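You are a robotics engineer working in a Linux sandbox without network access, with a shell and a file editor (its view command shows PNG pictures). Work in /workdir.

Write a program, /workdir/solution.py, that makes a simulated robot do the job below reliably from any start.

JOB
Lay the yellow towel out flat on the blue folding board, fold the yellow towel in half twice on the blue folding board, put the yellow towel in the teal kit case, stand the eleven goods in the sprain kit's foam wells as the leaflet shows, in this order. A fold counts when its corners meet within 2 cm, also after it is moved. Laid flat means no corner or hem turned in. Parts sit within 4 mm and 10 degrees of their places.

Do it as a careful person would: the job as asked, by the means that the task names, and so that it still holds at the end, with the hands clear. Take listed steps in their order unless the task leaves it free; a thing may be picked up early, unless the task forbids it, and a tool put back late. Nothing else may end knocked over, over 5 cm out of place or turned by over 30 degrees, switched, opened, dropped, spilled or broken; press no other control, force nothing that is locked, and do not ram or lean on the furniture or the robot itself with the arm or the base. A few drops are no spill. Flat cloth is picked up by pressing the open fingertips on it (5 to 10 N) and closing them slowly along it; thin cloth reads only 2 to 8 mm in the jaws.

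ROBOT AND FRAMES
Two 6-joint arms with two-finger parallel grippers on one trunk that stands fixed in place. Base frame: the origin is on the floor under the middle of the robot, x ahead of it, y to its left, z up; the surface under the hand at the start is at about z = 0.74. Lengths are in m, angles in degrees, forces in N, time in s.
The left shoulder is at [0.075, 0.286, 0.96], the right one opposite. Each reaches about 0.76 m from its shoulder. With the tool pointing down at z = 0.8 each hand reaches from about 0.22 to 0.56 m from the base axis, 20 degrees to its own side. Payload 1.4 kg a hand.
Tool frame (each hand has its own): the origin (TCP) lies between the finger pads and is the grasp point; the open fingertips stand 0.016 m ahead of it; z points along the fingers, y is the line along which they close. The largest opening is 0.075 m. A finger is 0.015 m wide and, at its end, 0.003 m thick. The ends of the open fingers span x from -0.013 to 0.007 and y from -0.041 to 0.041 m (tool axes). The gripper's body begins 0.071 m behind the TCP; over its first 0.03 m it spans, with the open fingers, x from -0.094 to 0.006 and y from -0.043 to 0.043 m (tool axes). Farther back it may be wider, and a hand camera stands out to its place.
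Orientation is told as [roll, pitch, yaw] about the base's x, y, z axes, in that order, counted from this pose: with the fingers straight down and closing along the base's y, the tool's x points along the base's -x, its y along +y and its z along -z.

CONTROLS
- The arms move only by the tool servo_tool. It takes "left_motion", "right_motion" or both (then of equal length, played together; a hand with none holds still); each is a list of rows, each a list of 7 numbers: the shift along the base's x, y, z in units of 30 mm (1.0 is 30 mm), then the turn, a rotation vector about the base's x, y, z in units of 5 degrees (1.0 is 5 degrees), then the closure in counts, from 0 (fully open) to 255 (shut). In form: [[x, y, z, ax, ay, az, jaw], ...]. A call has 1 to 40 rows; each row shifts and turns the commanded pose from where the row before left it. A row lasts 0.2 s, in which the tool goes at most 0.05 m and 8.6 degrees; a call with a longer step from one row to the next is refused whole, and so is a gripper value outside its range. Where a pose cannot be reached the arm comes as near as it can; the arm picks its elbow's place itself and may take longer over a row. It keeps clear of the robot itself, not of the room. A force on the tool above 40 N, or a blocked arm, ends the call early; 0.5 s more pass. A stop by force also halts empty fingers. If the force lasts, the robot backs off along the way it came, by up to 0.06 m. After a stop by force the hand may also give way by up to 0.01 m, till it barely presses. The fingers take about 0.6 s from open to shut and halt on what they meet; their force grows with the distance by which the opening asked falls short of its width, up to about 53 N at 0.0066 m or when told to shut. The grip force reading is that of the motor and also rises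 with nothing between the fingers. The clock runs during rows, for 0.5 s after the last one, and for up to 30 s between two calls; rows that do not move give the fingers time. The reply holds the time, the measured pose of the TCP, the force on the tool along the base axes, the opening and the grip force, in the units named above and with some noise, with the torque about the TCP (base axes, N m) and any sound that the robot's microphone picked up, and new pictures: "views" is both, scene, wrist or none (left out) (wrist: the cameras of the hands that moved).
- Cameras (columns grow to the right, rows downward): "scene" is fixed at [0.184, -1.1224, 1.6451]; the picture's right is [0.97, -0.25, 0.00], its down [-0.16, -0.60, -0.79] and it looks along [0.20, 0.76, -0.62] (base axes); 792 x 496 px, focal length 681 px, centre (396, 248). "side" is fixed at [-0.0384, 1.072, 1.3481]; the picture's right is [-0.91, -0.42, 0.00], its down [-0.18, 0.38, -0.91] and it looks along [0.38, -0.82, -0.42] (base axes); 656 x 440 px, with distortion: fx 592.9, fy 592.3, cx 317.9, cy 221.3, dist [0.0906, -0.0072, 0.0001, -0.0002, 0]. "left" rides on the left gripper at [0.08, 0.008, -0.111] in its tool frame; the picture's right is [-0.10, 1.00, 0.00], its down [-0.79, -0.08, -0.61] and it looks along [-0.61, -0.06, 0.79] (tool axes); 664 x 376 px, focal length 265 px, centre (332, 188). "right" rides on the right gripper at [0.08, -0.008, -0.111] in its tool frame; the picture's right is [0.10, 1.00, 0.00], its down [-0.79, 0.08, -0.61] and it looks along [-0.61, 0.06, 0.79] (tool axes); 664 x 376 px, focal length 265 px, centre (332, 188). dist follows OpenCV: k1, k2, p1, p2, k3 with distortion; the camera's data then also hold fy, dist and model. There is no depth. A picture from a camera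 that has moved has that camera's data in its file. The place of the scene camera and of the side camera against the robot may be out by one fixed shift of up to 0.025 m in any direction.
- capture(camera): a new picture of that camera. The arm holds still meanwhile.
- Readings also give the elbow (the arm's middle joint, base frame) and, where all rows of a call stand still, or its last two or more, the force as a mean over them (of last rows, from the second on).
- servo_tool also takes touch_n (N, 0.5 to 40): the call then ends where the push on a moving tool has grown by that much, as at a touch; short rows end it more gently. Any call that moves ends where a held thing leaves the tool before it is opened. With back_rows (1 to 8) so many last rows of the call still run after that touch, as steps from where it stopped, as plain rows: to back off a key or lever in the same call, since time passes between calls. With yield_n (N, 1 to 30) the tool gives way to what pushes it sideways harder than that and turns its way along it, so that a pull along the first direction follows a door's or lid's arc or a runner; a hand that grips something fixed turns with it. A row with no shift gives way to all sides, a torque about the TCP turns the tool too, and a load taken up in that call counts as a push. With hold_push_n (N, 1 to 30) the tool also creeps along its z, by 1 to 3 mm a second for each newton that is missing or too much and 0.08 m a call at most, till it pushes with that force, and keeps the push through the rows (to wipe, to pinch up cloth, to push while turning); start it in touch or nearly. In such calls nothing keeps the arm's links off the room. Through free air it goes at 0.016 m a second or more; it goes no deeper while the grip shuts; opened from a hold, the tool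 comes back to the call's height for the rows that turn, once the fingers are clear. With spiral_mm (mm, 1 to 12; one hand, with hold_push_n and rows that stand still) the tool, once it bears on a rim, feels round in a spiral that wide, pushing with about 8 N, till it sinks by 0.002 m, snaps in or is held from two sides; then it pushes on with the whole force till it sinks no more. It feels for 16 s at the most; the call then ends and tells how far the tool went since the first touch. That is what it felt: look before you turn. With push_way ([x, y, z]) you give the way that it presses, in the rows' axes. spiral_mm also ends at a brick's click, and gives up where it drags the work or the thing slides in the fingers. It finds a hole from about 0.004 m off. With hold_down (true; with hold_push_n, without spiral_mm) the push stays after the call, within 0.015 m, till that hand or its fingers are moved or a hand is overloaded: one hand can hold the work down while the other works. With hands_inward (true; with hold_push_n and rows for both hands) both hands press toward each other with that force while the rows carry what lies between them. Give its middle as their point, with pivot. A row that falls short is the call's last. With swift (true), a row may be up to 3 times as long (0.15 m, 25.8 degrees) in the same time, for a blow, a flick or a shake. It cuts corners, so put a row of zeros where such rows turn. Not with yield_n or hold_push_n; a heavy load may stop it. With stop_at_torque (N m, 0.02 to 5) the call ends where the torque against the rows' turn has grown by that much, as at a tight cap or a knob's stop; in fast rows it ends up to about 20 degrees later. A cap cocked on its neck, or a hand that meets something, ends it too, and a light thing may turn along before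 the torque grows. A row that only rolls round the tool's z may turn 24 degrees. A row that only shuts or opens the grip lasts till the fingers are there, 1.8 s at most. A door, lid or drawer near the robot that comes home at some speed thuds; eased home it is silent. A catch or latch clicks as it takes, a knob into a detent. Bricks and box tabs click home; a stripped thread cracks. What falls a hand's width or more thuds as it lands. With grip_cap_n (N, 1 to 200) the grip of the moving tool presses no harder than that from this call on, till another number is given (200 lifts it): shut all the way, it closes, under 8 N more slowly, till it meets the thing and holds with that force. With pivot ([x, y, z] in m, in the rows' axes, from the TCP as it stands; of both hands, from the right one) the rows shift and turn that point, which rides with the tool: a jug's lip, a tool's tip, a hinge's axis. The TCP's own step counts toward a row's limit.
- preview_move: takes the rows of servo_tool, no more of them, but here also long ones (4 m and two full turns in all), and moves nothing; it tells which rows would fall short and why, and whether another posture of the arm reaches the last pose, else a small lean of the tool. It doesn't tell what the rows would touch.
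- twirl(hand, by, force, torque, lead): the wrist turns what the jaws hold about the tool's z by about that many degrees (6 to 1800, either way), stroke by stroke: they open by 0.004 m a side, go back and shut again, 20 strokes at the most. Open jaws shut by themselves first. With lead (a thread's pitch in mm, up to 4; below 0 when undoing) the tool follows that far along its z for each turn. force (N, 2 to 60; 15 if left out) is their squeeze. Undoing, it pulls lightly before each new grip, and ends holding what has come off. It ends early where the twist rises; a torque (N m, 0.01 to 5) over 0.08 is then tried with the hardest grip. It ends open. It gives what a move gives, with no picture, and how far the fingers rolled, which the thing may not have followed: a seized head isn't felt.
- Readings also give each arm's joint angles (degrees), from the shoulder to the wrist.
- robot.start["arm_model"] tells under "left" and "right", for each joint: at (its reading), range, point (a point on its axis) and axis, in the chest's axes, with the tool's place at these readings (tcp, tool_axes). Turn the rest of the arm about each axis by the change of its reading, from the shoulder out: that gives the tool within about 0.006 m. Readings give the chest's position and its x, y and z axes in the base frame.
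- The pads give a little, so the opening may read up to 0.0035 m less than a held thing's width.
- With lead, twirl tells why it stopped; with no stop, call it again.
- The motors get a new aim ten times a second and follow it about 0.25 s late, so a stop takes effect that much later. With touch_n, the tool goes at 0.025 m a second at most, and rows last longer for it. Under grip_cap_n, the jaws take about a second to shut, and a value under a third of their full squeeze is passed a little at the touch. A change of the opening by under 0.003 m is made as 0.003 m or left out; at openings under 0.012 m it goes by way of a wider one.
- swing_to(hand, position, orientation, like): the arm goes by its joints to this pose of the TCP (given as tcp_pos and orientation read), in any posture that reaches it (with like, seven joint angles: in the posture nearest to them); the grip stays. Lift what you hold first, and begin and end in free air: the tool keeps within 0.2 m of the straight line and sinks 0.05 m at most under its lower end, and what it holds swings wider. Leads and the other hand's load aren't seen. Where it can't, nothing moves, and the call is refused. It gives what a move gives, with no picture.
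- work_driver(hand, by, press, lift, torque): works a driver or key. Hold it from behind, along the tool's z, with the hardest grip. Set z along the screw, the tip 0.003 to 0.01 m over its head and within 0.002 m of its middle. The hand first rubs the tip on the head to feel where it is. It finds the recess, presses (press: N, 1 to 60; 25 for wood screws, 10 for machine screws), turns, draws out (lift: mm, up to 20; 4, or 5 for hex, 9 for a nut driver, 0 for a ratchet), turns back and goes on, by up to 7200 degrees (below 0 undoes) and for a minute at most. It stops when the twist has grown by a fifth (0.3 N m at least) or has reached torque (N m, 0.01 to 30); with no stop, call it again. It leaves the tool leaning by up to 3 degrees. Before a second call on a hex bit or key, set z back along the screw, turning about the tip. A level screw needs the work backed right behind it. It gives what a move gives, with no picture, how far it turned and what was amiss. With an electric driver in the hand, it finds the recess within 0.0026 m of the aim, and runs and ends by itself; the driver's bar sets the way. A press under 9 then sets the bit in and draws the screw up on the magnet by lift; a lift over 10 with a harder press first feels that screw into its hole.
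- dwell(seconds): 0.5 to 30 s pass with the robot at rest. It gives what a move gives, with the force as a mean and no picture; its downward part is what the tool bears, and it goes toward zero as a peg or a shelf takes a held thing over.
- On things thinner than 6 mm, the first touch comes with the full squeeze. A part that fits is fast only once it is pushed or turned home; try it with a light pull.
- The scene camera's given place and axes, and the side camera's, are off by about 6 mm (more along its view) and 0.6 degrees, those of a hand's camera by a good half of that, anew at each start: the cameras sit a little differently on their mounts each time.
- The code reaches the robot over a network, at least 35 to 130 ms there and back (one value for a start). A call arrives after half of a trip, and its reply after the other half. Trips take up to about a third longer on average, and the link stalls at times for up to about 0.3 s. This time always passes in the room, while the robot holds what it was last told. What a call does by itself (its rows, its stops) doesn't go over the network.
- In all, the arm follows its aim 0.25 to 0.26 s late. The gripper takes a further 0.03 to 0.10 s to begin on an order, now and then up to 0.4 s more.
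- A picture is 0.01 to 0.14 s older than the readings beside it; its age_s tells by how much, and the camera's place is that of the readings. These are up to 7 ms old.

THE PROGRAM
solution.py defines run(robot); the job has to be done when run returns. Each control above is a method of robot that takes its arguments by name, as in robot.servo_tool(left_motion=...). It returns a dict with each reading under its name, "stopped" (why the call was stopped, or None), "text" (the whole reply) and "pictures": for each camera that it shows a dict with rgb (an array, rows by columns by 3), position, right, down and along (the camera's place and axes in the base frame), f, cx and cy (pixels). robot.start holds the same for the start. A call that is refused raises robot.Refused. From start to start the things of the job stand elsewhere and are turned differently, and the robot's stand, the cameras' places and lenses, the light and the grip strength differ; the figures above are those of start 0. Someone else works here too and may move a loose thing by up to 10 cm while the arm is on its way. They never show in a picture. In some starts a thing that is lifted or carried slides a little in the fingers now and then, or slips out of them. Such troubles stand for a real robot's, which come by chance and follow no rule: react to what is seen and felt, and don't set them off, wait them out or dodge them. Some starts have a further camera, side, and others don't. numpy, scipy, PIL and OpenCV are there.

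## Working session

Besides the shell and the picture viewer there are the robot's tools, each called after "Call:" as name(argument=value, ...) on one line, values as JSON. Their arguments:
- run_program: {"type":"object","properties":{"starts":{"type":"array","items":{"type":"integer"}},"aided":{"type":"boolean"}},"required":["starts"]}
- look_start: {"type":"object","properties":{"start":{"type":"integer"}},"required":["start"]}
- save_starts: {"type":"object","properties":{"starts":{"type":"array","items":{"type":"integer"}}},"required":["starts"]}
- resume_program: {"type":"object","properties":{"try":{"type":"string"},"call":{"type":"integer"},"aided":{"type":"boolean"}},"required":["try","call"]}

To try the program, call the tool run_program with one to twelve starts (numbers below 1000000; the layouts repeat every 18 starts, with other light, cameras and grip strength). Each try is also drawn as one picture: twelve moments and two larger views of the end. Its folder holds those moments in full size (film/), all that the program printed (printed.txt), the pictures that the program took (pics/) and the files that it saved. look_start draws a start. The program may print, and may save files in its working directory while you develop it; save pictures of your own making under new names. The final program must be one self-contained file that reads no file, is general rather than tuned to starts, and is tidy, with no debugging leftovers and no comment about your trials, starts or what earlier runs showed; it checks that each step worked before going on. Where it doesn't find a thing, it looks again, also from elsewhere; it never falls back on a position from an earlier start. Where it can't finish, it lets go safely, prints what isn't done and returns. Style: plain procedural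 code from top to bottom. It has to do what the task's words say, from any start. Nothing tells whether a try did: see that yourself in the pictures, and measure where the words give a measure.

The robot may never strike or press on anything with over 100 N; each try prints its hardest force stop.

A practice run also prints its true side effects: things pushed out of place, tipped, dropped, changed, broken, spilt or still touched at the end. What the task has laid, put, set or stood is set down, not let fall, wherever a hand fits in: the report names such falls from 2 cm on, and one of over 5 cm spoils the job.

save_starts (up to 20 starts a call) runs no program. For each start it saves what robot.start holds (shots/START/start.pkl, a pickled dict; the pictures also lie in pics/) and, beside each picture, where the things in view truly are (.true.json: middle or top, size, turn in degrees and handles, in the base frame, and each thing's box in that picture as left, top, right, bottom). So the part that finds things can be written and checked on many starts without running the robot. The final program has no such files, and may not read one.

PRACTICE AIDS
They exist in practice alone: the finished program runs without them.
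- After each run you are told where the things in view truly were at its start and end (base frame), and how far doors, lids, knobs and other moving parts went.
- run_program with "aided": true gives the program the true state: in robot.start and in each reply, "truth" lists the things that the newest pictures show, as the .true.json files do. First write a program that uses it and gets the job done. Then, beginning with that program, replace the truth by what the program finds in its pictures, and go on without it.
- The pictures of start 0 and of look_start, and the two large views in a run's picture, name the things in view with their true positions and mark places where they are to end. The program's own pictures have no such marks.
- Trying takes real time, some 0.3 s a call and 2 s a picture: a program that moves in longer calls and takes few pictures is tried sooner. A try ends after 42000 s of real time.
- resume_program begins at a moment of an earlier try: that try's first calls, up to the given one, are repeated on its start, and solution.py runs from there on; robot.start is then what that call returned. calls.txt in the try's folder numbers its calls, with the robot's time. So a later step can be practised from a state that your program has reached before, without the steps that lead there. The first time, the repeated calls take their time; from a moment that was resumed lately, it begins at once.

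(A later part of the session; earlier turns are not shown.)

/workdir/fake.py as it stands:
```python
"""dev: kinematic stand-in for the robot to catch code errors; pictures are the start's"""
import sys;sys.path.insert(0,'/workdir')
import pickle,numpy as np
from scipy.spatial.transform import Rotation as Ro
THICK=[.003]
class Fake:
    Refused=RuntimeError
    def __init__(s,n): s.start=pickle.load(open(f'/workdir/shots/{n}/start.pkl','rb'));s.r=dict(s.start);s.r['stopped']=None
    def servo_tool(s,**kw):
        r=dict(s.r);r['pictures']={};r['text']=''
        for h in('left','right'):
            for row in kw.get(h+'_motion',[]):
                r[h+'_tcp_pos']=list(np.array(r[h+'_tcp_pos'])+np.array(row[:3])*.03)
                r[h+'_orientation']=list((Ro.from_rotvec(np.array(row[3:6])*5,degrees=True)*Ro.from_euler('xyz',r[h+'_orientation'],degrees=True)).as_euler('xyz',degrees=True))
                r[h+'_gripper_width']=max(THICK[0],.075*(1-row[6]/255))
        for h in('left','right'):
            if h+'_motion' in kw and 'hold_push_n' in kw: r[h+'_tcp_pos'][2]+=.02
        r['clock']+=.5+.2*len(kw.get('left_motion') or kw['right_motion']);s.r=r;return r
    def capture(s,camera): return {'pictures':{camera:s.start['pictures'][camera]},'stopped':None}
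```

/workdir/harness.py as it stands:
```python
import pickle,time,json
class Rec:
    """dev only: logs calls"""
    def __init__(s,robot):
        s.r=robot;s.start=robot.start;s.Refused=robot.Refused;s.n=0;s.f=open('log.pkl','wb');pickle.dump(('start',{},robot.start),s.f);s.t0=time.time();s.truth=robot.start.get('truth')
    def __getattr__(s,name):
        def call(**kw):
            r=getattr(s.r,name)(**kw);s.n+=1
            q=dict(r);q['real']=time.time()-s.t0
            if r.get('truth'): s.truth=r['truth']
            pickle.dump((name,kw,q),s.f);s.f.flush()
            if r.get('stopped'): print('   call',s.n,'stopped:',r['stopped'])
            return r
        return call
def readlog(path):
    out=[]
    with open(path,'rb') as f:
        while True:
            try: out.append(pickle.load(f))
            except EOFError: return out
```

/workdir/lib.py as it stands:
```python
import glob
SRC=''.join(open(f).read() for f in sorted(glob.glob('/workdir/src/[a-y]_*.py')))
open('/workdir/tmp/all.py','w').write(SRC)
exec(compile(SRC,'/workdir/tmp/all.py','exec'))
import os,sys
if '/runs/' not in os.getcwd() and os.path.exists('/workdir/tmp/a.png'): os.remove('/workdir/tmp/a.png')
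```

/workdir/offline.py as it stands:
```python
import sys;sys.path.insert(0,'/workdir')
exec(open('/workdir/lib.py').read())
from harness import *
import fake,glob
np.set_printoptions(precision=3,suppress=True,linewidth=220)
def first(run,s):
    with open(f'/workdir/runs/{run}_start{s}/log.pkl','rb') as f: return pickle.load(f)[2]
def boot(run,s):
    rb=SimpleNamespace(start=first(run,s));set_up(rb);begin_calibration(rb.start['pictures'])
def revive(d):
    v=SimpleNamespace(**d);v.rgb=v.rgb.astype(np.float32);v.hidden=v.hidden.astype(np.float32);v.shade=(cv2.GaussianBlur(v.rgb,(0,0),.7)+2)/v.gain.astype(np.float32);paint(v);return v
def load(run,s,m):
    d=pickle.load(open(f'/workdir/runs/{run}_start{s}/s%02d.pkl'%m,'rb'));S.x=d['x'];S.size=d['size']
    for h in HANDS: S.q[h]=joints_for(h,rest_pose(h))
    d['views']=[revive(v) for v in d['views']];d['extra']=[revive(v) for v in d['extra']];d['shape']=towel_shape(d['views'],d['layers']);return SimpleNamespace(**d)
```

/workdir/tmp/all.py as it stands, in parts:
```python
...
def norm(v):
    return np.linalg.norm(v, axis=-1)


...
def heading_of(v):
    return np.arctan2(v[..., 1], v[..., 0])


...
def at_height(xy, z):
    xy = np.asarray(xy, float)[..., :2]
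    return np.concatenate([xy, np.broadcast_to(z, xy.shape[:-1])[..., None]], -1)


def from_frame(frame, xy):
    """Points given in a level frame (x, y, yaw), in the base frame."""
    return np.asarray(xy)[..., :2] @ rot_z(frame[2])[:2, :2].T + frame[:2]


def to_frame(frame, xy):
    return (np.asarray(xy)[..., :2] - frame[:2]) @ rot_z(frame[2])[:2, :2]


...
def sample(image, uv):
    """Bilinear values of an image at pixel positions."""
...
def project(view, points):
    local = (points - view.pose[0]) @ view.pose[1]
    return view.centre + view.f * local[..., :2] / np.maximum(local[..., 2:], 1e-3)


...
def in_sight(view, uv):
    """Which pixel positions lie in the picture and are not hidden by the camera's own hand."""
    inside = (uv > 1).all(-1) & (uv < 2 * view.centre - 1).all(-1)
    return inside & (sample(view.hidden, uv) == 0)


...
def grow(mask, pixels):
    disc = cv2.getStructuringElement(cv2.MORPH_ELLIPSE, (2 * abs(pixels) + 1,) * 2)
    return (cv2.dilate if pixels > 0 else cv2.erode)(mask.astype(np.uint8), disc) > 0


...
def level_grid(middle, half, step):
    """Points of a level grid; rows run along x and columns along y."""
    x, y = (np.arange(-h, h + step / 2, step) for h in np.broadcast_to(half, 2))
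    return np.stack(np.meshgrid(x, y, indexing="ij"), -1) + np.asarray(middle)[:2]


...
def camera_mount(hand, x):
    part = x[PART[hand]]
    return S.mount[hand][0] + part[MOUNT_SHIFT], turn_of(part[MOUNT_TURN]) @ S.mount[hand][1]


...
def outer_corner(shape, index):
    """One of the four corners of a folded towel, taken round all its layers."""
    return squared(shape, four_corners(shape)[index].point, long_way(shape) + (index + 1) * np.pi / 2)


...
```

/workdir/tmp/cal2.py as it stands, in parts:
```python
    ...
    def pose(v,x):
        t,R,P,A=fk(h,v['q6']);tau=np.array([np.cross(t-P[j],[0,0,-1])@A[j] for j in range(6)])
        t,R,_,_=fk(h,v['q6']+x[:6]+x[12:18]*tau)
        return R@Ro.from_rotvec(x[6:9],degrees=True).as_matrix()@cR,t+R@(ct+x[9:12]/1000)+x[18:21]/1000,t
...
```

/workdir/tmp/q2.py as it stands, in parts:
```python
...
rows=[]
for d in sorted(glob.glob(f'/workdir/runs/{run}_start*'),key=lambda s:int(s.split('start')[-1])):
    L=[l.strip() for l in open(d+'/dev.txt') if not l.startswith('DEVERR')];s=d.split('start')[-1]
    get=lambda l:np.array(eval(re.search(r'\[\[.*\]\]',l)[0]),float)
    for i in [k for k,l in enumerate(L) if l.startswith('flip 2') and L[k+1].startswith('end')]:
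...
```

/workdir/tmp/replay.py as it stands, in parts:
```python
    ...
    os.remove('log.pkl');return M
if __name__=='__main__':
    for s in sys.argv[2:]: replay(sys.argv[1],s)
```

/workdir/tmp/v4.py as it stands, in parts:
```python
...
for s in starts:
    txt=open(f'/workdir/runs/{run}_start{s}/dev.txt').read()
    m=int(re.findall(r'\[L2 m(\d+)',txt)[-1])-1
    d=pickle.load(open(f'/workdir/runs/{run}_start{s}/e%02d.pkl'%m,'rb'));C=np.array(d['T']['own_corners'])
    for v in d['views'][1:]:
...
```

View /workdir/tmp/a.png

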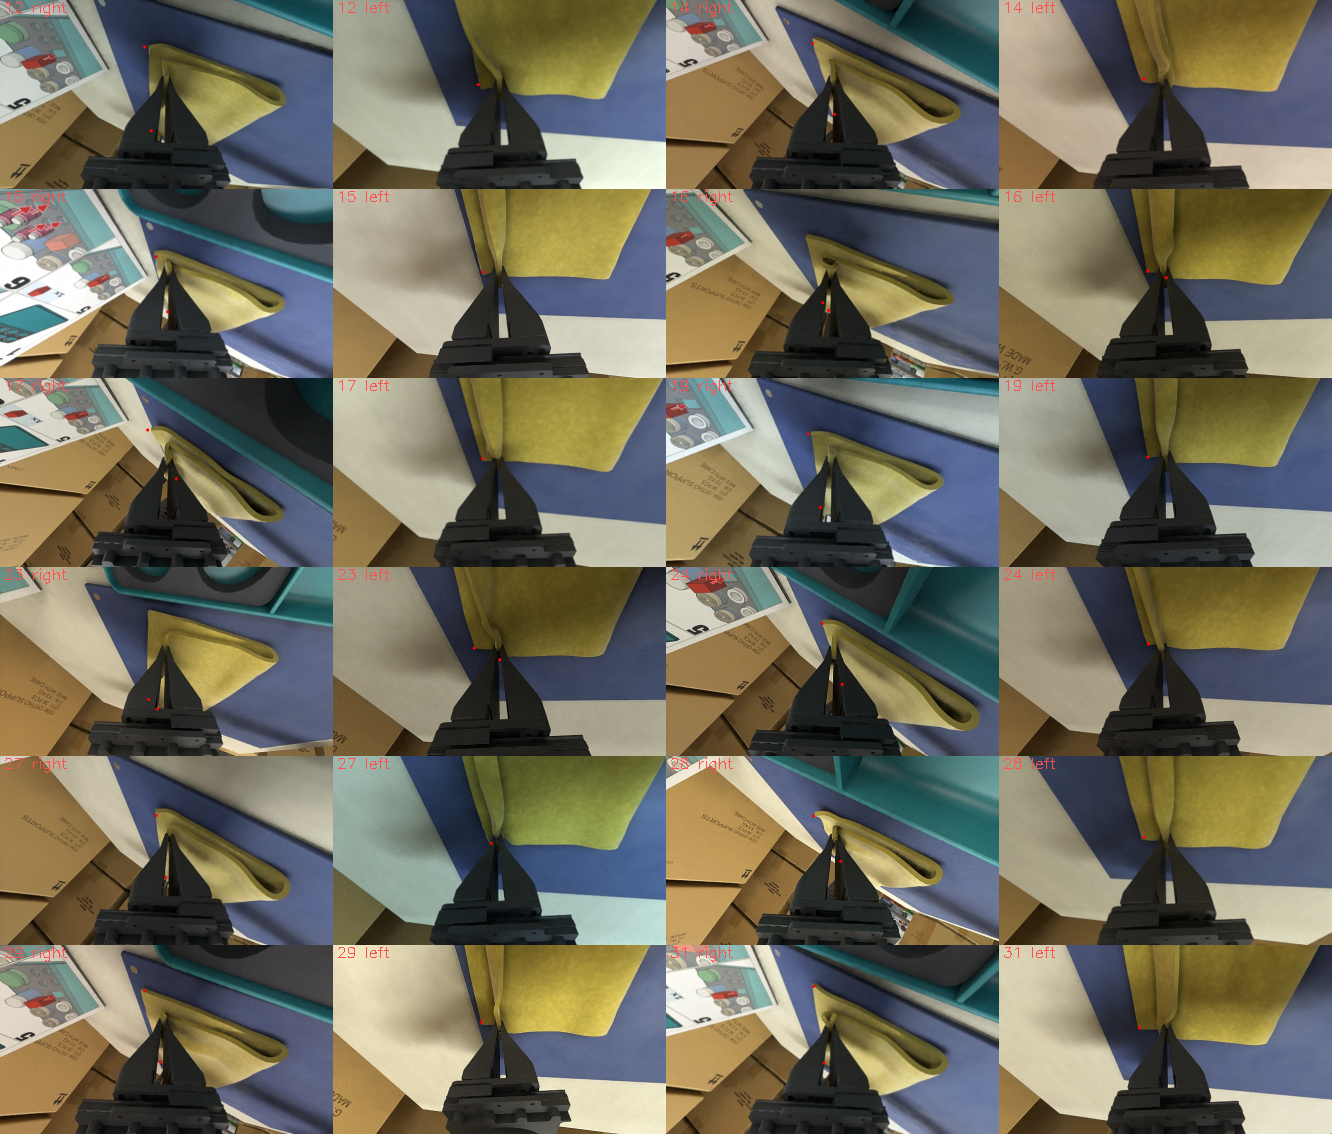

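```bash
cd /workdir; sed -n 1,452p src/b_sight.py
```

```text
# ---------------------------------------------------------------------------------------------- pictures

def sample(image, uv):
    """Bilinear values of an image at pixel positions."""
    flat = (uv.reshape(-1, 2) - 0.5).clip(-9, 9999).astype(np.float32)
    count = len(flat)
    grid = np.resize(flat, (count // 512 + 1, 512, 2)) if count else np.zeros((1, 1, 2), np.float32)
    values = cv2.remap(image.astype(np.float32, copy=False), grid, None, cv2.INTER_LINEAR,
                       borderMode=cv2.BORDER_REPLICATE)
    return values.reshape(-1, *image.shape[2:])[:count].reshape(uv.shape[:-1] + image.shape[2:])


def project(view, points):
    local = (points - view.pose[0]) @ view.pose[1]
    return view.centre + view.f * local[..., :2] / np.maximum(local[..., 2:], 1e-3)


def rays(view, uv):
    return at_height((uv - view.centre) / view.f, 1.0) @ view.pose[1].T


def on_level(view, uv, z):
    """Where the rays through these pixels meet a height."""
    ray = rays(view, uv)
    return view.pose[0] + ray * ((z - view.pose[0][2]) / np.minimum(ray[..., 2], -1e-3))[..., None]


def in_sight(view, uv):
    """Which pixel positions lie in the picture and are not hidden by the camera's own hand."""
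    inside = (uv > 1).all(-1) & (uv < 2 * view.centre - 1).all(-1)
    return inside & (sample(view.hidden, uv) == 0)


def behind_beam(camera, points):
    """Which points the robot's own beam hides from a camera's place."""
    low, high = ((BEAM_MIDDLE + side * BEAM_HALF - camera) / (points - camera + 1e-9) for side in (-1, 1))
    return np.maximum(np.minimum(low, high).max(-1), 0) < np.minimum(np.maximum(low, high).min(-1), 1)


def pixels_of(mask):
    return np.argwhere(mask)[:, ::-1] + 0.5


def grow(mask, pixels):
    disc = cv2.getStructuringElement(cv2.MORPH_ELLIPSE, (2 * abs(pixels) + 1,) * 2)
    return (cv2.dilate if pixels > 0 else cv2.erode)(mask.astype(np.uint8), disc) > 0


def table_colour(view):
    """The colour of the bare table top in a picture."""
    uv = np.mgrid[2:2 * view.centre[0]:4, 2:2 * view.centre[1]:4].reshape(2, -1).T
    xy = on_level(view, uv, TABLE_Z)[:, :2]
    rgb = sample(view.rgb, uv[outside_box(xy - [0.5, 0], [0.3, 0.6]) < 0]) + 2
    rgb = rgb[(np.abs(np.log(rgb / rgb[:, 1:2]) - [0, 0, -0.1]) < [0.16, 1, 0.2]).all(1)]
    if len(rgb) < 50:
        return None
    return np.median(rgb[rgb[:, 1] >= np.percentile(rgb[:, 1], 75)], 0)


def hand_outline(hand, width):
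    """The part of a wrist picture that the hand hides at an opening."""
    camera = SimpleNamespace(pose=camera_mount(hand, S.x), f=S.lens[hand][0], centre=S.lens[hand][1])
    mask = np.zeros((2 * camera.centre[::-1]).astype(int), np.uint8)
    parts = [(FINGER + [0, width / 2, 0]) * [1, side, 1] for side in (1, -1)] + [PALM]
    for part in parts:
        for first in range(0, len(part) - 4, 4):
            cv2.fillConvexPoly(mask, cv2.convexHull(project(camera, part[first:first + 8]).astype(np.int32)), 1)
    return grow(mask, 4 if hand in S.fingers_seen else 12).astype(np.float32)


def paint(view):
    """Sort a view's pixels by their colours."""
    red, green, blue = np.moveaxis(view.shade, 2, 0)
    view.warm, view.cool, view.light = np.log(red / green), np.log(blue / green), green
    warm, cool = view.warm, view.cool
    view.blue = (cool > 0.27) & (warm > -0.33) & (warm < 0) & (green > 0.15) & (green < 0.7)
    view.teal = (warm < -0.3) & (cool > 0.04) & (cool < 0.3) & (green > 0.2)
    view.yellow = (cool < -0.25) & (warm > -0.06) & (warm < 0.2) & (green > 0.1)
    view.bare = (np.abs(warm - 0.02) < 0.13) & (cool > -0.25) & (cool < 0.09) & (green > 0.33)
    view.pale = (np.abs(warm) < 0.12) & (np.abs(cool) < 0.16) & (green > 0.55)
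    view.foamy, view.likeness = np.minimum(1.3 * red - 0.3 * green, 0.5), {}


def make_view(camera, picture):
    """A picture with its camera's pose and its colours taken against the table's."""
    view = SimpleNamespace(camera=camera, f=picture["f"], centre=np.array([picture["cx"], picture["cy"]]))
    view.rgb = picture["rgb"].astype(np.float32)
    if camera in HANDS:
        place, axes = given_pose(picture)
        axes = axes @ S.mount[camera][1].T
        view.q, view.play = inverse(camera, (place - axes @ S.mount[camera][0], axes)), S.play[camera].copy()
        view.hidden = hand_outline(camera, opening(camera))
    else:
        view.hidden = np.zeros(view.rgb.shape[:2], np.float32)
    view.slack = np.zeros(SLACK.size)
    view.pose = camera_pose(view, S.x, view.slack)
    table = table_colour(view)
    if camera not in S.white:
        S.white[camera] = table if table is not None else np.array([190.0, 190.0, 170.0])
    white = S.white[camera]
    exposure = np.clip(table[1] / white[1], 0.7, 1.4) if table is not None else 1.0
    view.shade = (cv2.GaussianBlur(view.rgb, (0, 0), 0.7) + 2) / (white * exposure).astype(np.float32)
    paint(view)
    if camera in HANDS and camera not in S.fingers_seen and opening(camera) > 0.07:
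        see_fingers(view)
        view.pose = camera_pose(view, S.x, view.slack)
    uv = np.mgrid[2:2 * view.centre[0]:4, 2:2 * view.centre[1]:4].T
    beam = grow(behind_beam(view.pose[0], view.pose[0] + 2 * rays(view, uv)), 1).astype(np.float32)
    view.hidden = np.maximum(view.hidden, cv2.resize(beam, view.hidden.shape[::-1]))
    return view


def level_grid(middle, half, step):
    """Points of a level grid; rows run along x and columns along y."""
    x, y = (np.arange(-h, h + step / 2, step) for h in np.broadcast_to(half, 2))
    return np.stack(np.meshgrid(x, y, indexing="ij"), -1) + np.asarray(middle)[:2]


# ------------------------------------------------------------------------------------------- calibration
# One Kalman filter holds the places of the board and the case, each arm's joint errors and camera mount,
# and the scene camera's error. Every picture of the board's or the case's edges refines it.

BOARD, CASE = slice(0, 3), slice(3, 6)
PART = {"left": slice(6, 28), "right": slice(28, 50), "scene": slice(50, 56)}
OFFSET, BACKLASH, DROOP, SHIFT = slice(0, 6), slice(6, 12), 12, slice(13, 16)
MOUNT_TURN, MOUNT_SHIFT = slice(16, 19), slice(19, 22)
ARM_MEAN = np.r_[np.zeros(6), np.array([-0.05, -0.05, 0, -0.2, -0.15, -0.25, 0.6]) * DEG, np.zeros(9)]
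ARM_SPREAD = np.r_[np.array([0.7, 0.7, 0.7, 3.5, 2.5, 4, 0.1, 0.1, 0.15, 0.2, 0.2, 0.2, 0.5]) * DEG,
                   [0.005] * 3, [0.45 * DEG] * 3, [0.004] * 3]
SCENE_SPREAD = np.r_[[0.7 * DEG] * 3, [0.016] * 3]
SLACK = np.r_[np.array([0.1, 0.12, 0.15, 0.25, 0.25, 0.25]) * DEG, [0.0007] * 3]
FINGER = np.array([[x, y, z] for z, low, thick in ((0.016, -0.006, 0.003), (-0.013, -0.026, 0.011),
                                                   (-0.04, -0.07, 0.026), (-0.062, -0.094, 0.028))
                   for x, y in ((0.007, 0), (0.005, thick), (low, 0), (low, 0.003))])
PALM = np.array([[x, y, z] for z, y0 in ((-0.057, 0.036), (-0.072, 0.046), (-0.1, 0.046))
                 for x in (0.006, -0.094) for y in (-y0, y0)])
FINGER_EDGES = np.array([[(-0.023, 0.0002, -0.008), (-0.010, 0.0002, 0.010)],
                         [(0.0058, 0.0008, 0.0156), (0.0058, 0.0022, 0.0156)],
                         [(0.006, 0.0036, 0.013), (0.006, 0.0068, -0.006)]])


def joint_errors(part, q, play):
    droop = part[DROOP] * np.cos(q[..., 1:4].sum(-1, keepdims=True)) * np.eye(6)[3]
    return part[OFFSET] + part[BACKLASH] * play + droop


def real_pose(hand, part, q, play, slack):
    tcp, axes = forward(hand, q + joint_errors(part, q, play) + slack)
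    return tcp + part[SHIFT], axes


def camera_mount(hand, x):
    part = x[PART[hand]]
    return S.mount[hand][0] + part[MOUNT_SHIFT], turn_of(part[MOUNT_TURN]) @ S.mount[hand][1]


def camera_pose(view, x, slack):
    part = x[PART[view.camera]]
    if view.camera not in HANDS:
        place, axes = S.mount[view.camera]
        return place + part[3:], turn_of(part[:3]) @ axes
    tcp, axes = real_pose(view.camera, part, view.q, view.play, slack[:6])
    place, turn = camera_mount(view.camera, x)
    return tcp + axes @ place + slack[6:], axes @ turn


def given_pose(picture):
    axes = Rotation.from_matrix(np.c_[picture["right"], picture["down"], picture["along"]]).as_matrix()
    return np.array(picture["position"]), axes


def rectangle_edges(middle, half, count, extent):
    """Points and outward normals along a rectangle's sides."""
    along = np.linspace(-extent, extent, count)[:, None]
    normals = np.array([[1, 0], [-1, 0], [0, 1], [0, -1]])
    points = [middle + (normal + along * normal[::-1]) * half for normal in normals]
    return np.vstack(points), np.repeat(normals, count, 0)


def well_edges(kind, middle):
    if kind == "box":
        return rectangle_edges(middle, BOX_HALF + WELL_PLAY, 5, 0.7)
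    count = 14 if kind == "vial" else 24
    normals = direction(np.arange(count) * 2 * np.pi / count)
    return middle + normals * (GOODS[kind][0] + WELL_PLAY), normals


def picture_normals(view, points, normals):
    """Pixel positions of points on level edges, and the edges' outward normals in the picture."""
    uv = project(view, points)
    along = unit(project(view, points + 0.001 * np.cross(UP, normals)) - uv)
    across = np.stack([along[:, 1], -along[:, 0]], 1)
    return uv, across * np.sign(((project(view, points + 0.001 * normals) - uv) * across).sum(1))[:, None]


def edge_facing(view, points, normals):
    """Above zero where a level edge's normal points away from the camera."""
    sight = points - view.pose[0]
    return (sight[:, :2] * normals[:, :2]).sum(1) / np.abs(sight[:, 2])


def find_rise(profiles, steps):
    """Place and size of the steepest rise in each profile."""
    slope = profiles[:, 2:] - profiles[:, :-2]
    best, rows = slope[:, 1:-1].argmax(1) + 1, np.arange(len(slope))
    before, peak, after = slope[rows, best - 1], slope[rows, best], slope[rows, best + 1]
    shift = np.clip((before - after) / (2 * (before - 2 * peak + after) - 1e-9), -1, 1)
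    return steps[best + 1] + shift * (steps[1] - steps[0]), peak


def outline_matches(view, frame, x, reach):
    """Pixels where the board's or the case's colour meets the table, each with the nearest model point."""
    half, top, colour = (BOARD_HALF, BOARD_Z, view.blue) if frame is BOARD else (CASE_HALF, RIM_Z, view.teal)
    table = grow(grow(view.bare, -2), 2)
    patches = ndimage.label(~table & (view.hidden == 0))[0]
    within = project(view, at_height(from_frame(x[frame], level_grid((0, 0), 0.8 * half, 0.02)), top))
    within = within[in_sight(view, within) & (sample(colour, within) > 0.5)].astype(int)
    counts = np.bincount(patches[within[:, 1], within[:, 0]], minlength=patches.max() + 1)
    colour = colour & (counts > 0.15 * len(within))[patches]
    border = grow(grow(colour, -1) if frame is BOARD else colour, 3) & ~table & grow(table, 1)
    uv = pixels_of(border & (view.hidden == 0))
    local = to_frame(x[frame], on_level(view, uv, top))
    keep = np.flatnonzero(np.abs(outside_box(local, half)) < reach)
    keep = keep[::len(keep) // 120 + 1]
    uv, local = uv[keep], local[keep]
    side = np.eye(2)[(np.abs(local) - half).argmax(1)]
    normals = side * np.sign(local)
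    local = local * (1 - side) + normals * half
    normals = at_height(normals, 0.0) @ rot_z(x[frame][2]).T
    points = at_height(from_frame(x[frame], local), top)
    points[edge_facing(view, points, normals) < 0, 2] = TABLE_Z + 0.001
    return at_height(local, points[:, 2]), uv, picture_normals(view, points, normals)[1], len(uv)


def rim_matches(view, frame, x, reach):
    """The sharp edges near the board's outline, or near the far side of the case's rim."""
    half, top = (BOARD_HALF, BOARD_Z) if frame is BOARD else (CASE_HALF, RIM_Z)
    local, normals = rectangle_edges(0, half, *((30, 0.96) if frame is BOARD else (16, 0.85)))
    normals = at_height(normals, 0.0) @ rot_z(x[frame][2]).T
    points = at_height(from_frame(x[frame], local), top)
    near = edge_facing(view, points, normals) < 0.03
    points[near, 2] = TABLE_Z + 0.001
    uv, across = picture_normals(view, points, normals)
    steps = np.arange(-reach - 1.5, reach + 1.6, 0.5)
    lines = uv[:, None] + steps[:, None] * across[:, None]
    usable = in_sight(view, lines).all(1) & (sample(view.covered, uv) == 0) & ~(near & (frame is CASE))
    usable &= (sample(view.yellow, lines).max(1) == 0) & (sample(view.pale, lines[:, -1]) > 0.5)
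    usable &= sample(view.pale, lines[:, 0]) < 0.5
    offset, size = find_rise(sample(view.shade[..., 0], lines), steps)
    good = usable & (size > 0.05) & (np.abs(offset) < reach)
    return at_height(local, points[:, 2])[good], (uv + across * offset[:, None])[good], across[good], usable.sum()


def well_matches(view, frame, x, reach, slide=0):
    """The edges of the empty wells, after sliding their pattern by up to `slide` pixels to its best fit."""
    parts = [well_edges(*WELLS[i]) for i in range(len(WELLS)) if i not in S.filled or len(S.filled) == len(WELLS)]
    local, normals = (np.vstack(p) for p in zip(*parts))
    points = at_height(from_frame(x[frame], local), FOAM_Z)
    uv, across = picture_normals(view, points, at_height(normals, 0.0) @ rot_z(x[frame][2]).T)
    clear = sample(view.covered, uv) == 0
    if slide:
        spots = uv[clear] + level_grid((0, 0), slide, 1.5).reshape(-1, 1, 2)
        rise = sample(view.foamy, spots + 2.5 * across[clear]) - sample(view.foamy, spots - 2.5 * across[clear])
        votes = (np.clip(rise, -0.1, 0.1) * in_sight(view, spots)).sum(1)
        uv = uv + level_grid((0, 0), slide, 1.5).reshape(-1, 2)[votes.argmax()]
    steps = np.arange(-reach - 1.5, reach + 1.6, 0.5)
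    lines = uv[:, None] + steps[:, None] * across[:, None]
    profiles = sample(view.foamy, lines)
    usable = clear & in_sight(view, lines).all(1) & (sample(view.yellow, lines).max(1) == 0)
    offset, size = find_rise(profiles, steps)
    good = usable & (size > 0.02) & (np.abs(offset) < reach)
    return at_height(local, FOAM_Z)[good], (uv + across * offset[:, None])[good], across[good], usable.sum()


def silhouette(view, good):
    """The pixels that a good covers, or would cover if nothing stood before it."""
    points = good.foot + outline_points(good.kind) @ good.axes.T
    mask = np.zeros(view.rgb.shape[:2], np.uint8)
    if ((points - view.pose[0]) @ view.pose[1][:, 2]).min() > 0.01:
        cv2.fillConvexPoly(mask, cv2.convexHull((16 * project(view, points) - 8).astype(np.int32)), 1, shift=4)
    return mask > 0


def edge_rows(view, frame, x, matches):
    """Pixel misfits of matched edge points, with their slopes by the thing's place and the camera's motion."""
    local, uv, across, _ = matches
    points = at_height(from_frame(x[frame], local), local[:, 2])
    seen = project(view, points)
    depth = (points - view.pose[0]) @ view.pose[1][:, 2]
    slope = np.c_[across * view.f, -(across * (seen - view.centre)).sum(1)] @ view.pose[1].T / depth[:, None]
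    by_place = np.c_[slope[:, :2], np.cross(points - at_height(x[frame], 0.0), slope)[:, 2]]
    by_camera = -np.c_[np.cross(points - view.pose[0], slope), slope]
    return ((seen - uv) * across).sum(1), by_place, by_camera


def camera_slopes(view, z):
    """How the camera turns and shifts with each entry of the state and the slack."""
    size = len(S.x)
    slopes = np.zeros((6, len(z)))
    for i in [*range(size)[PART[view.camera]], *range(size, len(z))]:
        nudged = z + 1e-5 * (np.arange(len(z)) == i)
        place, axes = camera_pose(view, nudged[:size], nudged[size:])
        turn = axes @ view.pose[1].T
        slopes[:, i] = np.r_[turn[2, 1], turn[0, 2], turn[1, 0], place - view.pose[0]] / 1e-5
    return slopes


def fit_view(view, stages, case_spread, looseness):
    """Fit the state to a picture; gives the new state, its information and the share of edges that agree."""
    size = len(S.x)
    spread = S.cov.copy()
    spread[CASE, CASE] += np.diag(np.square([case_spread, case_spread, 5 * case_spread]))
    prior = np.diag(np.r_[np.zeros(size), (SLACK * looseness) ** -2.0])
    prior[:size, :size] = np.linalg.inv(spread)
    start = np.r_[S.x, np.zeros(SLACK.size)]
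    z = start.copy()
    view.pose = camera_pose(view, z[:size], z[size:])
    for noise, searches in stages:
        matches = [(frame, search(view, frame, z, *limits)) for search, frame, *limits in searches]
        slopes = camera_slopes(view, z)
        for _ in range(3):
            information, pull, agree = prior.copy(), prior @ (start - z), []
            for frame, found in matches:
                misfit, by_place, by_camera = edge_rows(view, frame, z, found)
                rows = by_camera @ slopes
                rows[:, frame] = by_place
                weight = 1 / (1 + (misfit / noise) ** 2) / (2.5 * noise) ** 2
                information += rows.T * weight @ rows
                pull -= rows.T @ (weight * misfit)
                agree.append(((np.abs(misfit) < 0.8).sum(), found[3]))
            z = z + np.linalg.solve(information, pull)
            view.pose = camera_pose(view, z[:size], z[size:])
    return z, information, np.array(agree), (z - start) @ prior @ (z - start)


def outline_stage(reach, noise):
    return noise, [(outline_matches, frame, reach) for frame in (BOARD, CASE)]


def edge_stage(reach, noise, slide=0):
    return noise, [(rim_matches, BOARD, reach), (rim_matches, CASE, reach), (well_matches, CASE, reach, slide)]


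FINE_FIT = [edge_stage(4, 1.5, 9), edge_stage(3, 1), edge_stage(2.5, 0.5), edge_stage(2, 0.4)]
NEAR_FIT = [outline_stage(0.03, 6), outline_stage(0.015, 2), edge_stage(4, 2, 15)] + FINE_FIT
WIDE_FIT = [outline_stage(0.09, 25), outline_stage(0.06, 12), outline_stage(0.04, 6)] + NEAR_FIT


def locate(view):
    """Refine the view's pose and the calibration by the edges in it; tells whether they agreed."""
    size = len(S.x)
    view.located = view.case_seen = False
    view.covered = grow(sum((silhouette(view, good) for good in S.goods), view.hidden) > 0, 5).astype(np.float32)
    tries = [(FINE_FIT, 0.0002, 1)] * (view.camera in S.known)
    tries += [(WIDE_FIT, 0.0002, 1), (NEAR_FIT, 0.003, 1), (WIDE_FIT, 0.03, 1), (WIDE_FIT, 0.0002, 12)]
    for stages, case_spread, looseness in tries:
        z, information, agree, surprise = fit_view(view, stages, case_spread, looseness)
        if agree[:, 0].sum() >= 25 and (agree[:, 0] >= 0.65 * agree[:, 1] - 8).all() and surprise < 45:
            S.x, S.cov = z[:size], np.linalg.inv(information)[:size, :size]
            view.slack, view.located, view.case_seen = z[size:], True, agree[1:, 0].sum() >= 30
            S.known.add(view.camera)
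            break
    view.pose = camera_pose(view, S.x, view.slack)
    return view.located


def finger_pixels(view, x):
    """Points on the fingertips' outlines in a wrist picture, with their outward normals."""
    camera = SimpleNamespace(pose=camera_mount(view.camera, x), f=view.f, centre=view.centre)
    points, normals = [], []
    for side in (1, -1):
        for a, b in project(camera, (FINGER_EDGES + [0, opening(view.camera) / 2, 0]) * [1, side, 1]):
            points.append(np.linspace(a, b, 6))
            normals.append(np.tile(side * unit(b - a)[::-1] * [1, -1], (6, 1)))
    return np.vstack(points), np.vstack(normals)


def see_fingers(view):
    """Refine a hand camera's mount by where the empty fingers show in its picture."""
    bright = np.log(np.minimum(view.shade.max(2), 0.5))
    uv, across = finger_pixels(view, S.x)
    slides = level_grid((0, 0), 15, 1.0).reshape(-1, 1, 2)
    rise = sample(bright, uv + slides + 2 * across) - sample(bright, uv + slides - 2 * across)
    steps = np.arange(-5, 5.1, 0.5)
    uv = uv + slides[np.clip(rise, -0.3, 0.3).sum(1).argmax()]
    offset, size = find_rise(sample(view.shade.max(2), uv[:, None] + steps[:, None] * across[:, None]), steps)
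    seen, good = uv + across * offset[:, None], (size > 0.015) & (np.abs(offset) < 3.5)
    slopes = [finger_pixels(view, S.x + 1e-5 * nudge)[0] for nudge in np.eye(len(S.x))[PART[view.camera]][-6:]]
    uv = finger_pixels(view, S.x)[0]
    rows = np.zeros((len(uv), len(S.x)))
    rows[:, PART[view.camera]][:, -6:] = ((np.array(slopes) - uv) * across).sum(2).T / 1e-5
    misfit, weight = ((seen - uv) * across).sum(1), good / 1.2 ** 2
    for _ in range(4):
        cov = np.linalg.inv(np.linalg.inv(S.cov) + rows.T * weight @ rows)
        change = cov @ rows.T @ (weight * misfit)
        left = misfit - rows @ change
        weight = good / (1 + (left / 0.5) ** 2) / 1.2 ** 2
    if ((np.abs(left) < 0.8) & good).reshape(6, 6).mean(1).min() > 0.6:
        S.x, S.cov = S.x + change, cov
        S.fingers_seen.add(view.camera)
        view.hidden = hand_outline(view.camera, opening(view.camera))


def rough_place(views, half, top, colour, yaws):
    """Slide the outline of the board or the case over the colours seen on the table."""
    step = 0.01
    grid = level_grid((0.5, 0), (0.6, 0.9), step)
    own, bare, dark = np.zeros((3,) + grid.shape[:2], np.float32)
    for view in views:
        uv = project(view, at_height(grid, top))
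        own += sample(getattr(view, colour), uv) * in_sight(view, uv)
        bare += sample(view.pale, uv) * in_sight(view, uv)
        dark += sample((view.light < 0.5) & ~view.blue & ~view.teal & ~view.yellow, uv) * in_sight(view, uv)
        bare += sample(view.blue & (colour != "blue"), uv) * in_sight(view, uv)
    best = (-np.inf,)
    for yaw in yaws:
        local = to_frame(np.array([0, 0, yaw]), level_grid((0, 0), 0.32, step))
        distance = outside_box(local, half)
        inside, around = distance < 0, (distance >= 0) & (distance < 0.04)
        foam = inside & (local[..., 0] > BAY_MIDDLE[0] + BAY_HALF[0]) & (colour == "teal")
        score = cv2.filter2D(own, -1, (inside - 0.7 * foam - around).astype(np.float32))
        score += cv2.filter2D(bare, -1, (0.3 * around - inside).astype(np.float32))
        score += cv2.filter2D(dark, -1, 0.4 * foam.astype(np.float32))
        cell = np.unravel_index(score.argmax(), score.shape)
        best = max(best, (score[cell], *grid[cell], yaw))
    if best[0] < 100:
        raise Stuck("the board or the case is not to be seen")
    return np.array(best[1:])


def begin_calibration(pictures):
    S.mount, S.lens, S.white, S.known, S.fingers_seen, S.filled = {}, {}, {}, set(), set(), set()
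    S.slack, S.goods, S.held = {hand: np.zeros(6) for hand in HANDS}, [], None
    for camera in PART:
        picture = pictures[camera]
        place, axes = given_pose(picture)
        tcp, tool = read_pose(S.reply, camera) if camera in HANDS else (np.zeros(3), np.eye(3))
        S.mount[camera] = tool.T @ (place - tcp), tool.T @ axes
        S.lens[camera] = picture["f"], np.array([picture["cx"], picture["cy"]])
    S.x = np.r_[np.zeros(6), ARM_MEAN, ARM_MEAN, np.zeros(6)]
    root = np.diag(np.r_[[0.05, 0.05, 0.15] * 2, ARM_SPREAD, ARM_SPREAD, SCENE_SPREAD])
    for hand in HANDS:
        root[PART[hand], PART[hand]][SHIFT, OFFSET] = -jacobian(hand, HOME) * ARM_SPREAD[OFFSET]
    S.cov = root @ root.T
    views = [make_view(camera, pictures[camera]) for camera in ("scene", "left", "right")]
    S.x[BOARD] = rough_place(views, BOARD_HALF, BOARD_Z, "blue", np.arange(-40, 41, 5) * DEG)
    S.x[CASE] = rough_place(views, CASE_HALF, FOAM_Z, "teal", np.arange(-180, 180, 5) * DEG)
    for view in views:
        locate(view)
    return views
```

```bash
cd /workdir; cat > tmp/q4.py <<'E'
import sys;sys.path.insert(0,'/workdir')
from offline import *
import re
run=sys.argv[1]
f=lambda v:'(%s)'%','.join('%d'%x for x in np.round(v))
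get=lambda l:np.array(eval(re.search(r'\[\[.*\]\]',l)[0]),float)
data={}
tiles=[]
for dd in sorted(glob.glob(f'/workdir/runs/{run}_start*'),key=lambda s:int(s.split('start')[-1])):
    s=int(dd.split('start')[-1]);boot(run,s)
    L=[l.strip() for l in open(dd+'/dev.txt') if not l.startswith('DEVERR')]
    for i in [k for k,l in enumerate(L) if l.startswith('flip') and L[k+1].startswith('end')]:
        layers=int(L[i][5]);g=eval(L[i][7:].replace('array',''))
        m=int(re.match(r'\[\w+ m(\d+)',[l for l in L[:i] if l.startswith('[L')][-1])[1])
        d=pickle.load(open(dd+'/e%02d.pkl'%m,'rb'));S.x=d['x']
        j=max(k for k in range(i) if L[k].startswith('before'));B=get(L[j])
        e,ct=L[i+1][4:].split(')] ');e=eval(e.replace('array','')+')]');E=np.array(eval(ct))
        C=get([x for x in L[i:] if x.startswith('[L')][0])
        for (h,c,sp,goal),(_,tip,g2),vd in zip(g,e,d['views'][1:]):
            v=revive(vd);tcp,axes=d['tools'][h];place,turn=camera_mount(h,S.x);v.pose=(tcp+axes@place,axes@turn)
            g2=np.array(g2)/1000
            way=heading_of(g2-np.array(c)/1000) if layers==2 else heading_of(sum(np.array(x[3])-np.array(x[1]) for x in g))
            fr=np.r_[g2,way];z=BOARD_Z+(.004 if layers==1 else .009)
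            loc=level_grid((0,0),.04,.0005);pts=at_height(from_frame(fr,loc),z);uv=project(v,pts)
            yel=(sample(v.yellow,uv)>.5);seen=in_sight(v,uv)
            im=sample(v.rgb,uv).astype(np.uint8)[::-1,::-1].copy();im[~seen[::-1,::-1]]//=2
            # onward extent of the yellow, in a band just inside the corner
            inn={('right',1):1,('left',1):-1,('left',2):1}[{'r':'right','l':'left'}[h[0]],layers] if False else (-1 if (h[0]=='l' and layers==1) else 1)
            data.setdefault((h,layers),[])
            mm=np.linalg.norm(B[:,:2]-goal,axis=1).argmin();n=np.linalg.norm(B[:,:2]-c,axis=1).argmin()
            cv2.circle(im,(80,80),2,(255,0,0),-1);t=to_frame(fr,np.array(tip)/1000)/.0005;cv2.circle(im,(int(80-t[1]),int(80-t[0])),2,(0,255,0),-1)
            cv2.putText(im,'%d %s%d %s'%(s,h[0],layers,f((C[n]-C[mm])[:2])),(2,12),0,.4,(255,80,80));tiles.append((h[0],layers,im))
E
sed -i "s/tcp,axes=d\['tools'\]\[h\];place,turn=camera_mount(h,S.x)/H=v.camera;tcp,axes=d['tools'][H];place,turn=camera_mount(H,S.x)/" tmp/q4.py
cat >> tmp/q4.py <<'E'
tiles=[t[2] for t in sorted(tiles,key=lambda t:t[:2])];n=8
while len(tiles)%n: tiles.append(np.zeros_like(tiles[0]))
cv2.imwrite('/workdir/tmp/a.png',np.vstack([np.hstack(tiles[i:i+n]) for i in range(0,len(tiles),n)])[...,::-1])
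E
python3 tmp/q4.py 026
```

```text
(no output)
```

View /workdir/tmp/a.png

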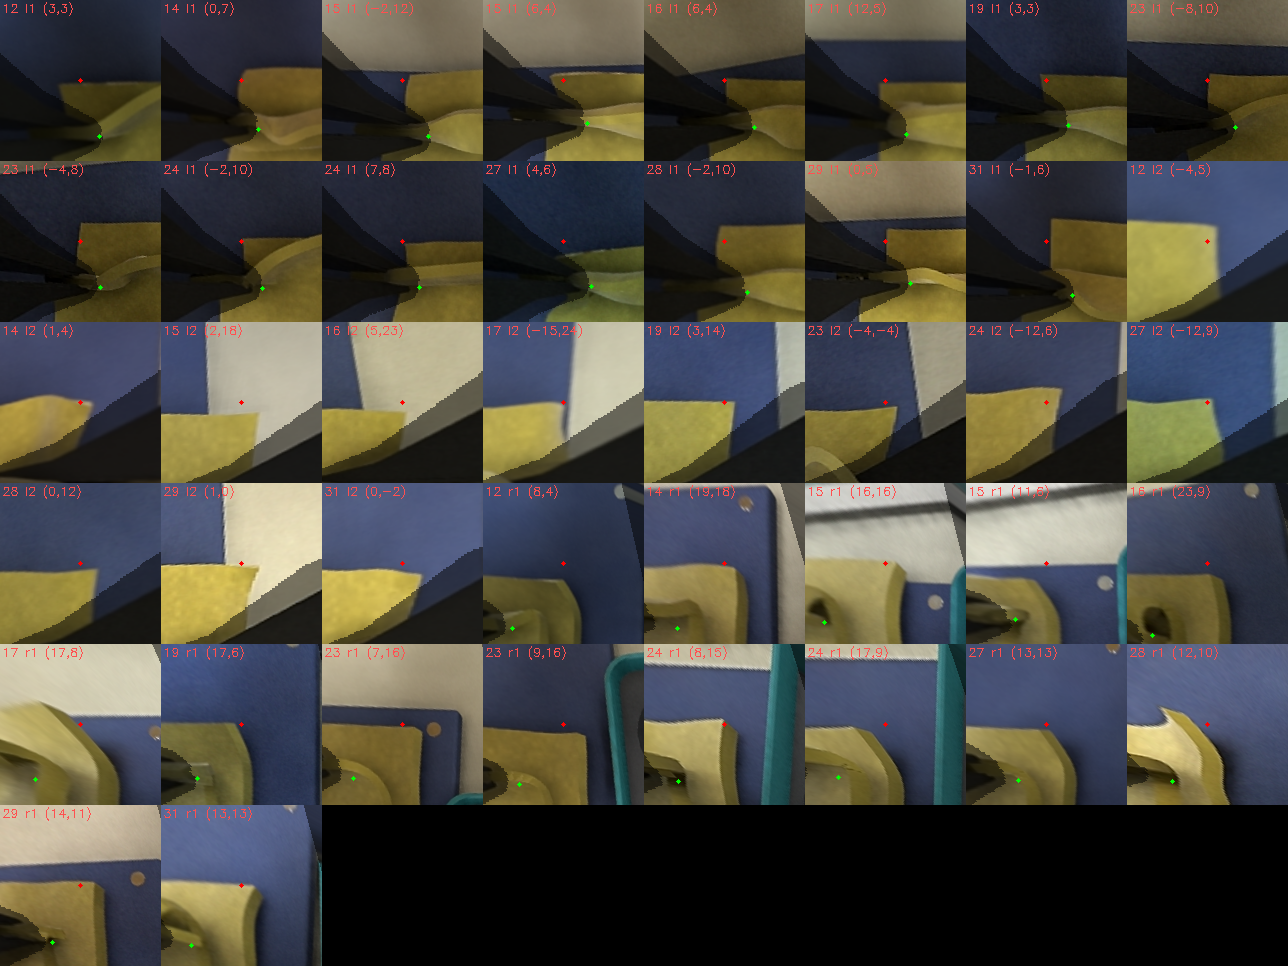

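```bash
cd /workdir
cat > tmp/h1.py <<'E'
import sys;sys.path.insert(0,'/workdir')
from offline import *
import re
out=[]
for run in sys.argv[1:]:
  for dd in sorted(glob.glob(f'/workdir/runs/{run}_start*'),key=lambda s:int(s.split('start')[-1])):
    s=int(dd.split('start')[-1]);boot(run,s)
    for l in open(dd+'/dev.txt'):
        m=re.match(r'\[(L2|L4|bay) m(\d+)',l)
        if not m: continue
        try: d=load(run,s,int(m[2]))
        except Exception as e: continue
        for v,i in zip(d.extra,(2,1)):
            c=outer_corner(d.shape,i)
            for k in ('warm','cool','light','blue','teal','bare','pale','foamy','likeness'): pass
            out.append(dict(run=run,s=s,m=int(m[2]),tag=m[1],i=i,point=c.point,axis=c.axis,C=np.array(d.T['own_corners']),layers=d.layers,view={k:(getattr(v,k).astype(np.uint8) if k in('rgb','hidden') else getattr(v,k)) for k in('camera','rgb','pose','f','centre','hidden','gain','located')},x=S.x.copy()))
pickle.dump(out,open('/workdir/tmp/hems.pkl','wb'));print(len(out),[(t,sum(o['tag']==t for o in out)) for t in('L2','L4','bay')])
E
python3 tmp/h1.py 026 024
```

```text
154 [('L2', 42), ('L4', 29), ('bay', 83)]
```

```bash
cd /workdir; cat > tmp/h2.py <<'E'
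import sys;sys.path.insert(0,'/workdir')
from offline import *
D=pickle.load(open('/workdir/tmp/hems.pkl','rb'))
def crop(o,half=.05,step=.0005,off=.03):
    v=revive(o['view']);z=BOARD_Z+(.009 if o['layers']==2 else .021)
    fr=np.r_[o['point'],o['axis']];g=level_grid((-off,-off),half,step)
    uv=project(v,at_height(from_frame(fr,g),z));lum=sample(v.rgb[...,:2].mean(-1),uv);yel=sample(v.yellow,uv)>.5
    med=np.median(lum[yel]) if yel.any() else 100
    im=np.clip((lum/med-.6)/.55*255,0,255).astype(np.uint8);im=np.dstack([im]*3);im[~in_sight(v,uv)]=(0,0,90)
    for p in o['C']:
        q=(to_frame(fr,p)-g[0,0])/step
        cv2.circle(im,(int(q[1]),int(q[0])),2,(255,0,0) if p[2]-BOARD_Z>.006 else (0,255,0),-1)
    im=im[::-1,::-1].copy();cam=v.pose[0]
    cv2.putText(im,'%s/%d.%d %s'%(o['run'][1:],o['s'],o['m'],(np.r_[to_frame(fr,cam),cam[2]-BOARD_Z]*100).round().astype(int)),(2,196),0,.4,(255,255,0));return im
if __name__=='__main__':
    sel=[o for o in D if o['tag']==sys.argv[1] and o['run'] in sys.argv[2].split(',')][int(sys.argv[3]):][:35]
    tiles=[crop(o) for o in sel];n=7
    while len(tiles)%n: tiles.append(np.zeros_like(tiles[0]))
    cv2.imwrite('/workdir/tmp/a.png',np.vstack([np.hstack(tiles[i:i+n]) for i in range(0,len(tiles),n)])[...,::-1])
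E
python3 tmp/h2.py L4 026,024 0
```

```text
(no output)
```

View /workdir/tmp/a.png

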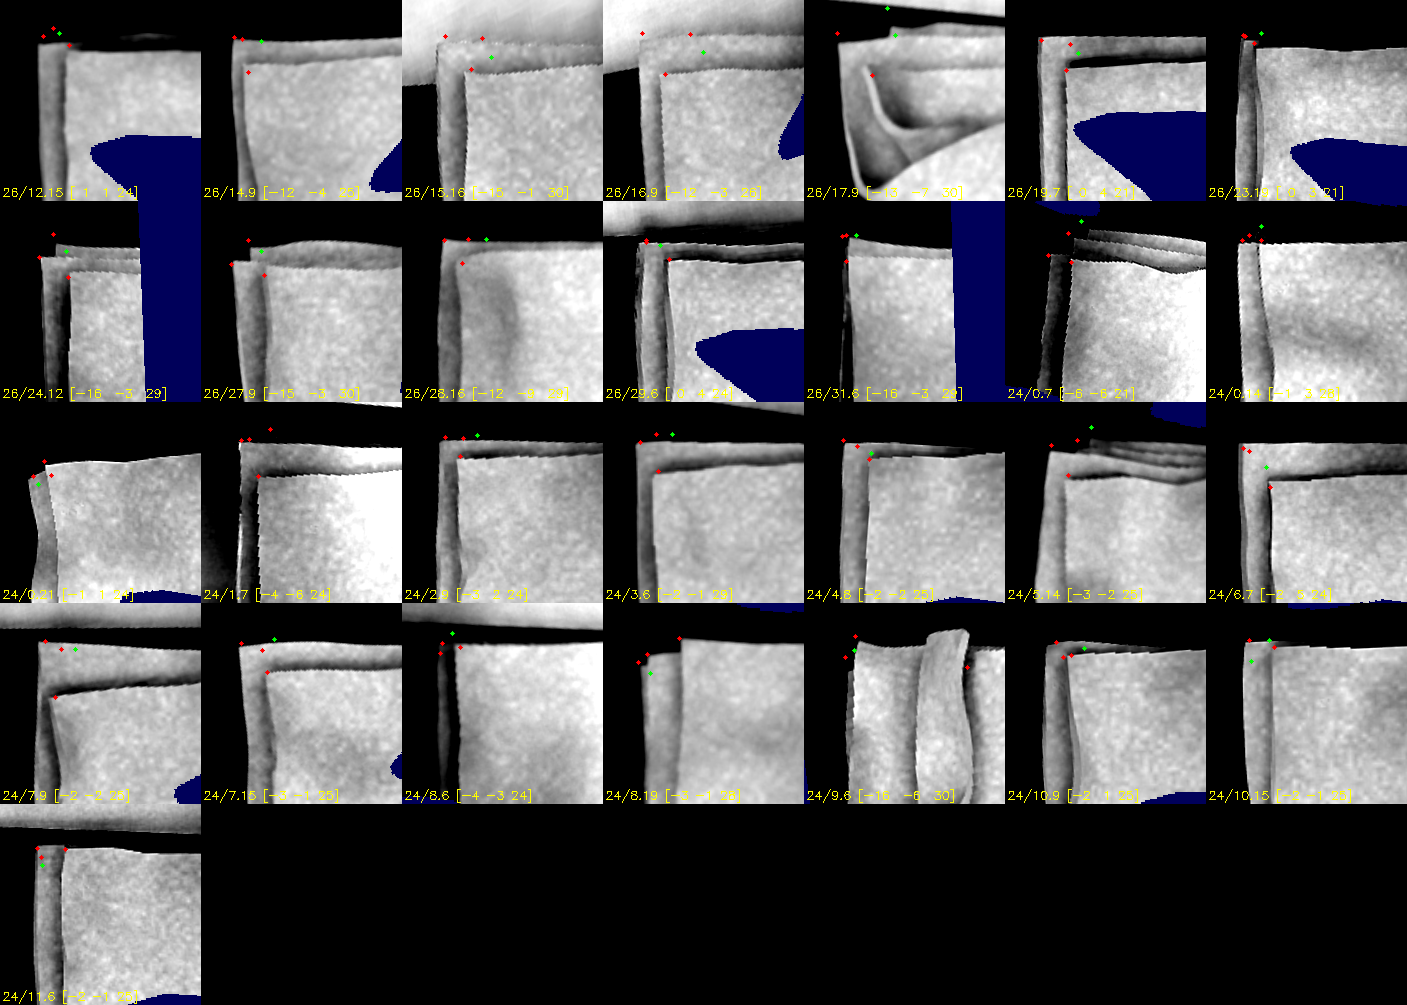

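```bash
cd /workdir; cat > tmp/h3.py <<'E'
import sys;sys.path.insert(0,'/workdir');sys.path.insert(0,'/workdir/tmp')
from h2 import *
def top_corner(view,corner,layers,thr=.035):
    frame,step=np.r_[corner.point,corner.axis],.001
    grid=level_grid((-.035,-.035),.05,step)
    uv=project(view,at_height(from_frame(frame,grid),BOARD_Z+.006*layers-.003))
    yellow=(sample(view.yellow,uv)>.5)
    light=sample(view.shade[...,:2].sum(2),uv)*yellow
    light/=np.median(light[yellow])
    seen=grow(in_sight(view,uv),-2)
    scores=[]
    for side in (0,1):
        rise=np.clip(np.roll(light,1,side)-np.roll(light,-1,side),-.12,.12)*seen
        best=np.zeros_like(rise)
        for slope in np.linspace(-.3,.3,9):
            kernel=np.zeros((71,71),np.float32)
            along=np.arange(2,35)
            kernel[35+np.round(slope*along).astype(int),35-along]=1/len(along)
            best=np.maximum(best,cv2.filter2D(rise.astype(np.float32),-1,kernel.T if side else kernel,borderType=cv2.BORDER_CONSTANT))
        scores.append(best)
    both=np.minimum(*scores)
    total=scores[0]+scores[1]
    peaks=(both>thr)&(total==ndimage.maximum_filter(total,5))
    if not peaks.any(): return None,None,0
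    pts=grid[peaks];k=pts.sum(1).argmin()
    return pts[k],pts,both[peaks][k]
if __name__=='__main__':
    sel=[o for o in D if o['tag']==sys.argv[1] and o['run'] in sys.argv[2].split(',')][int(sys.argv[3]):][:35]
    tiles=[]
    for o in sel:
        v=revive(o['view']);p,pts,sc=top_corner(v,SimpleNamespace(**o),o['layers']);im=crop(o)
        if p is not None:
            for q in pts: cv2.circle(im,(int((.02-q[1])/.0005),int((.02-q[0])/.0005)),1,(0,255,255),-1)
            cv2.circle(im,(int((.02-p[1])/.0005),int((.02-p[0])/.0005)),5,(0,255,255),1)
        cv2.putText(im,'%.3f'%sc,(150,12),0,.4,(255,255,0));tiles.append(im)
    n=7
    while len(tiles)%n: tiles.append(np.zeros_like(tiles[0]))
    cv2.imwrite('/workdir/tmp/a.png',np.vstack([np.hstack(tiles[i:i+n]) for i in range(0,len(tiles),n)])[...,::-1])
E
python3 tmp/h3.py L4 026,024 0
```

```text
(no output)
```

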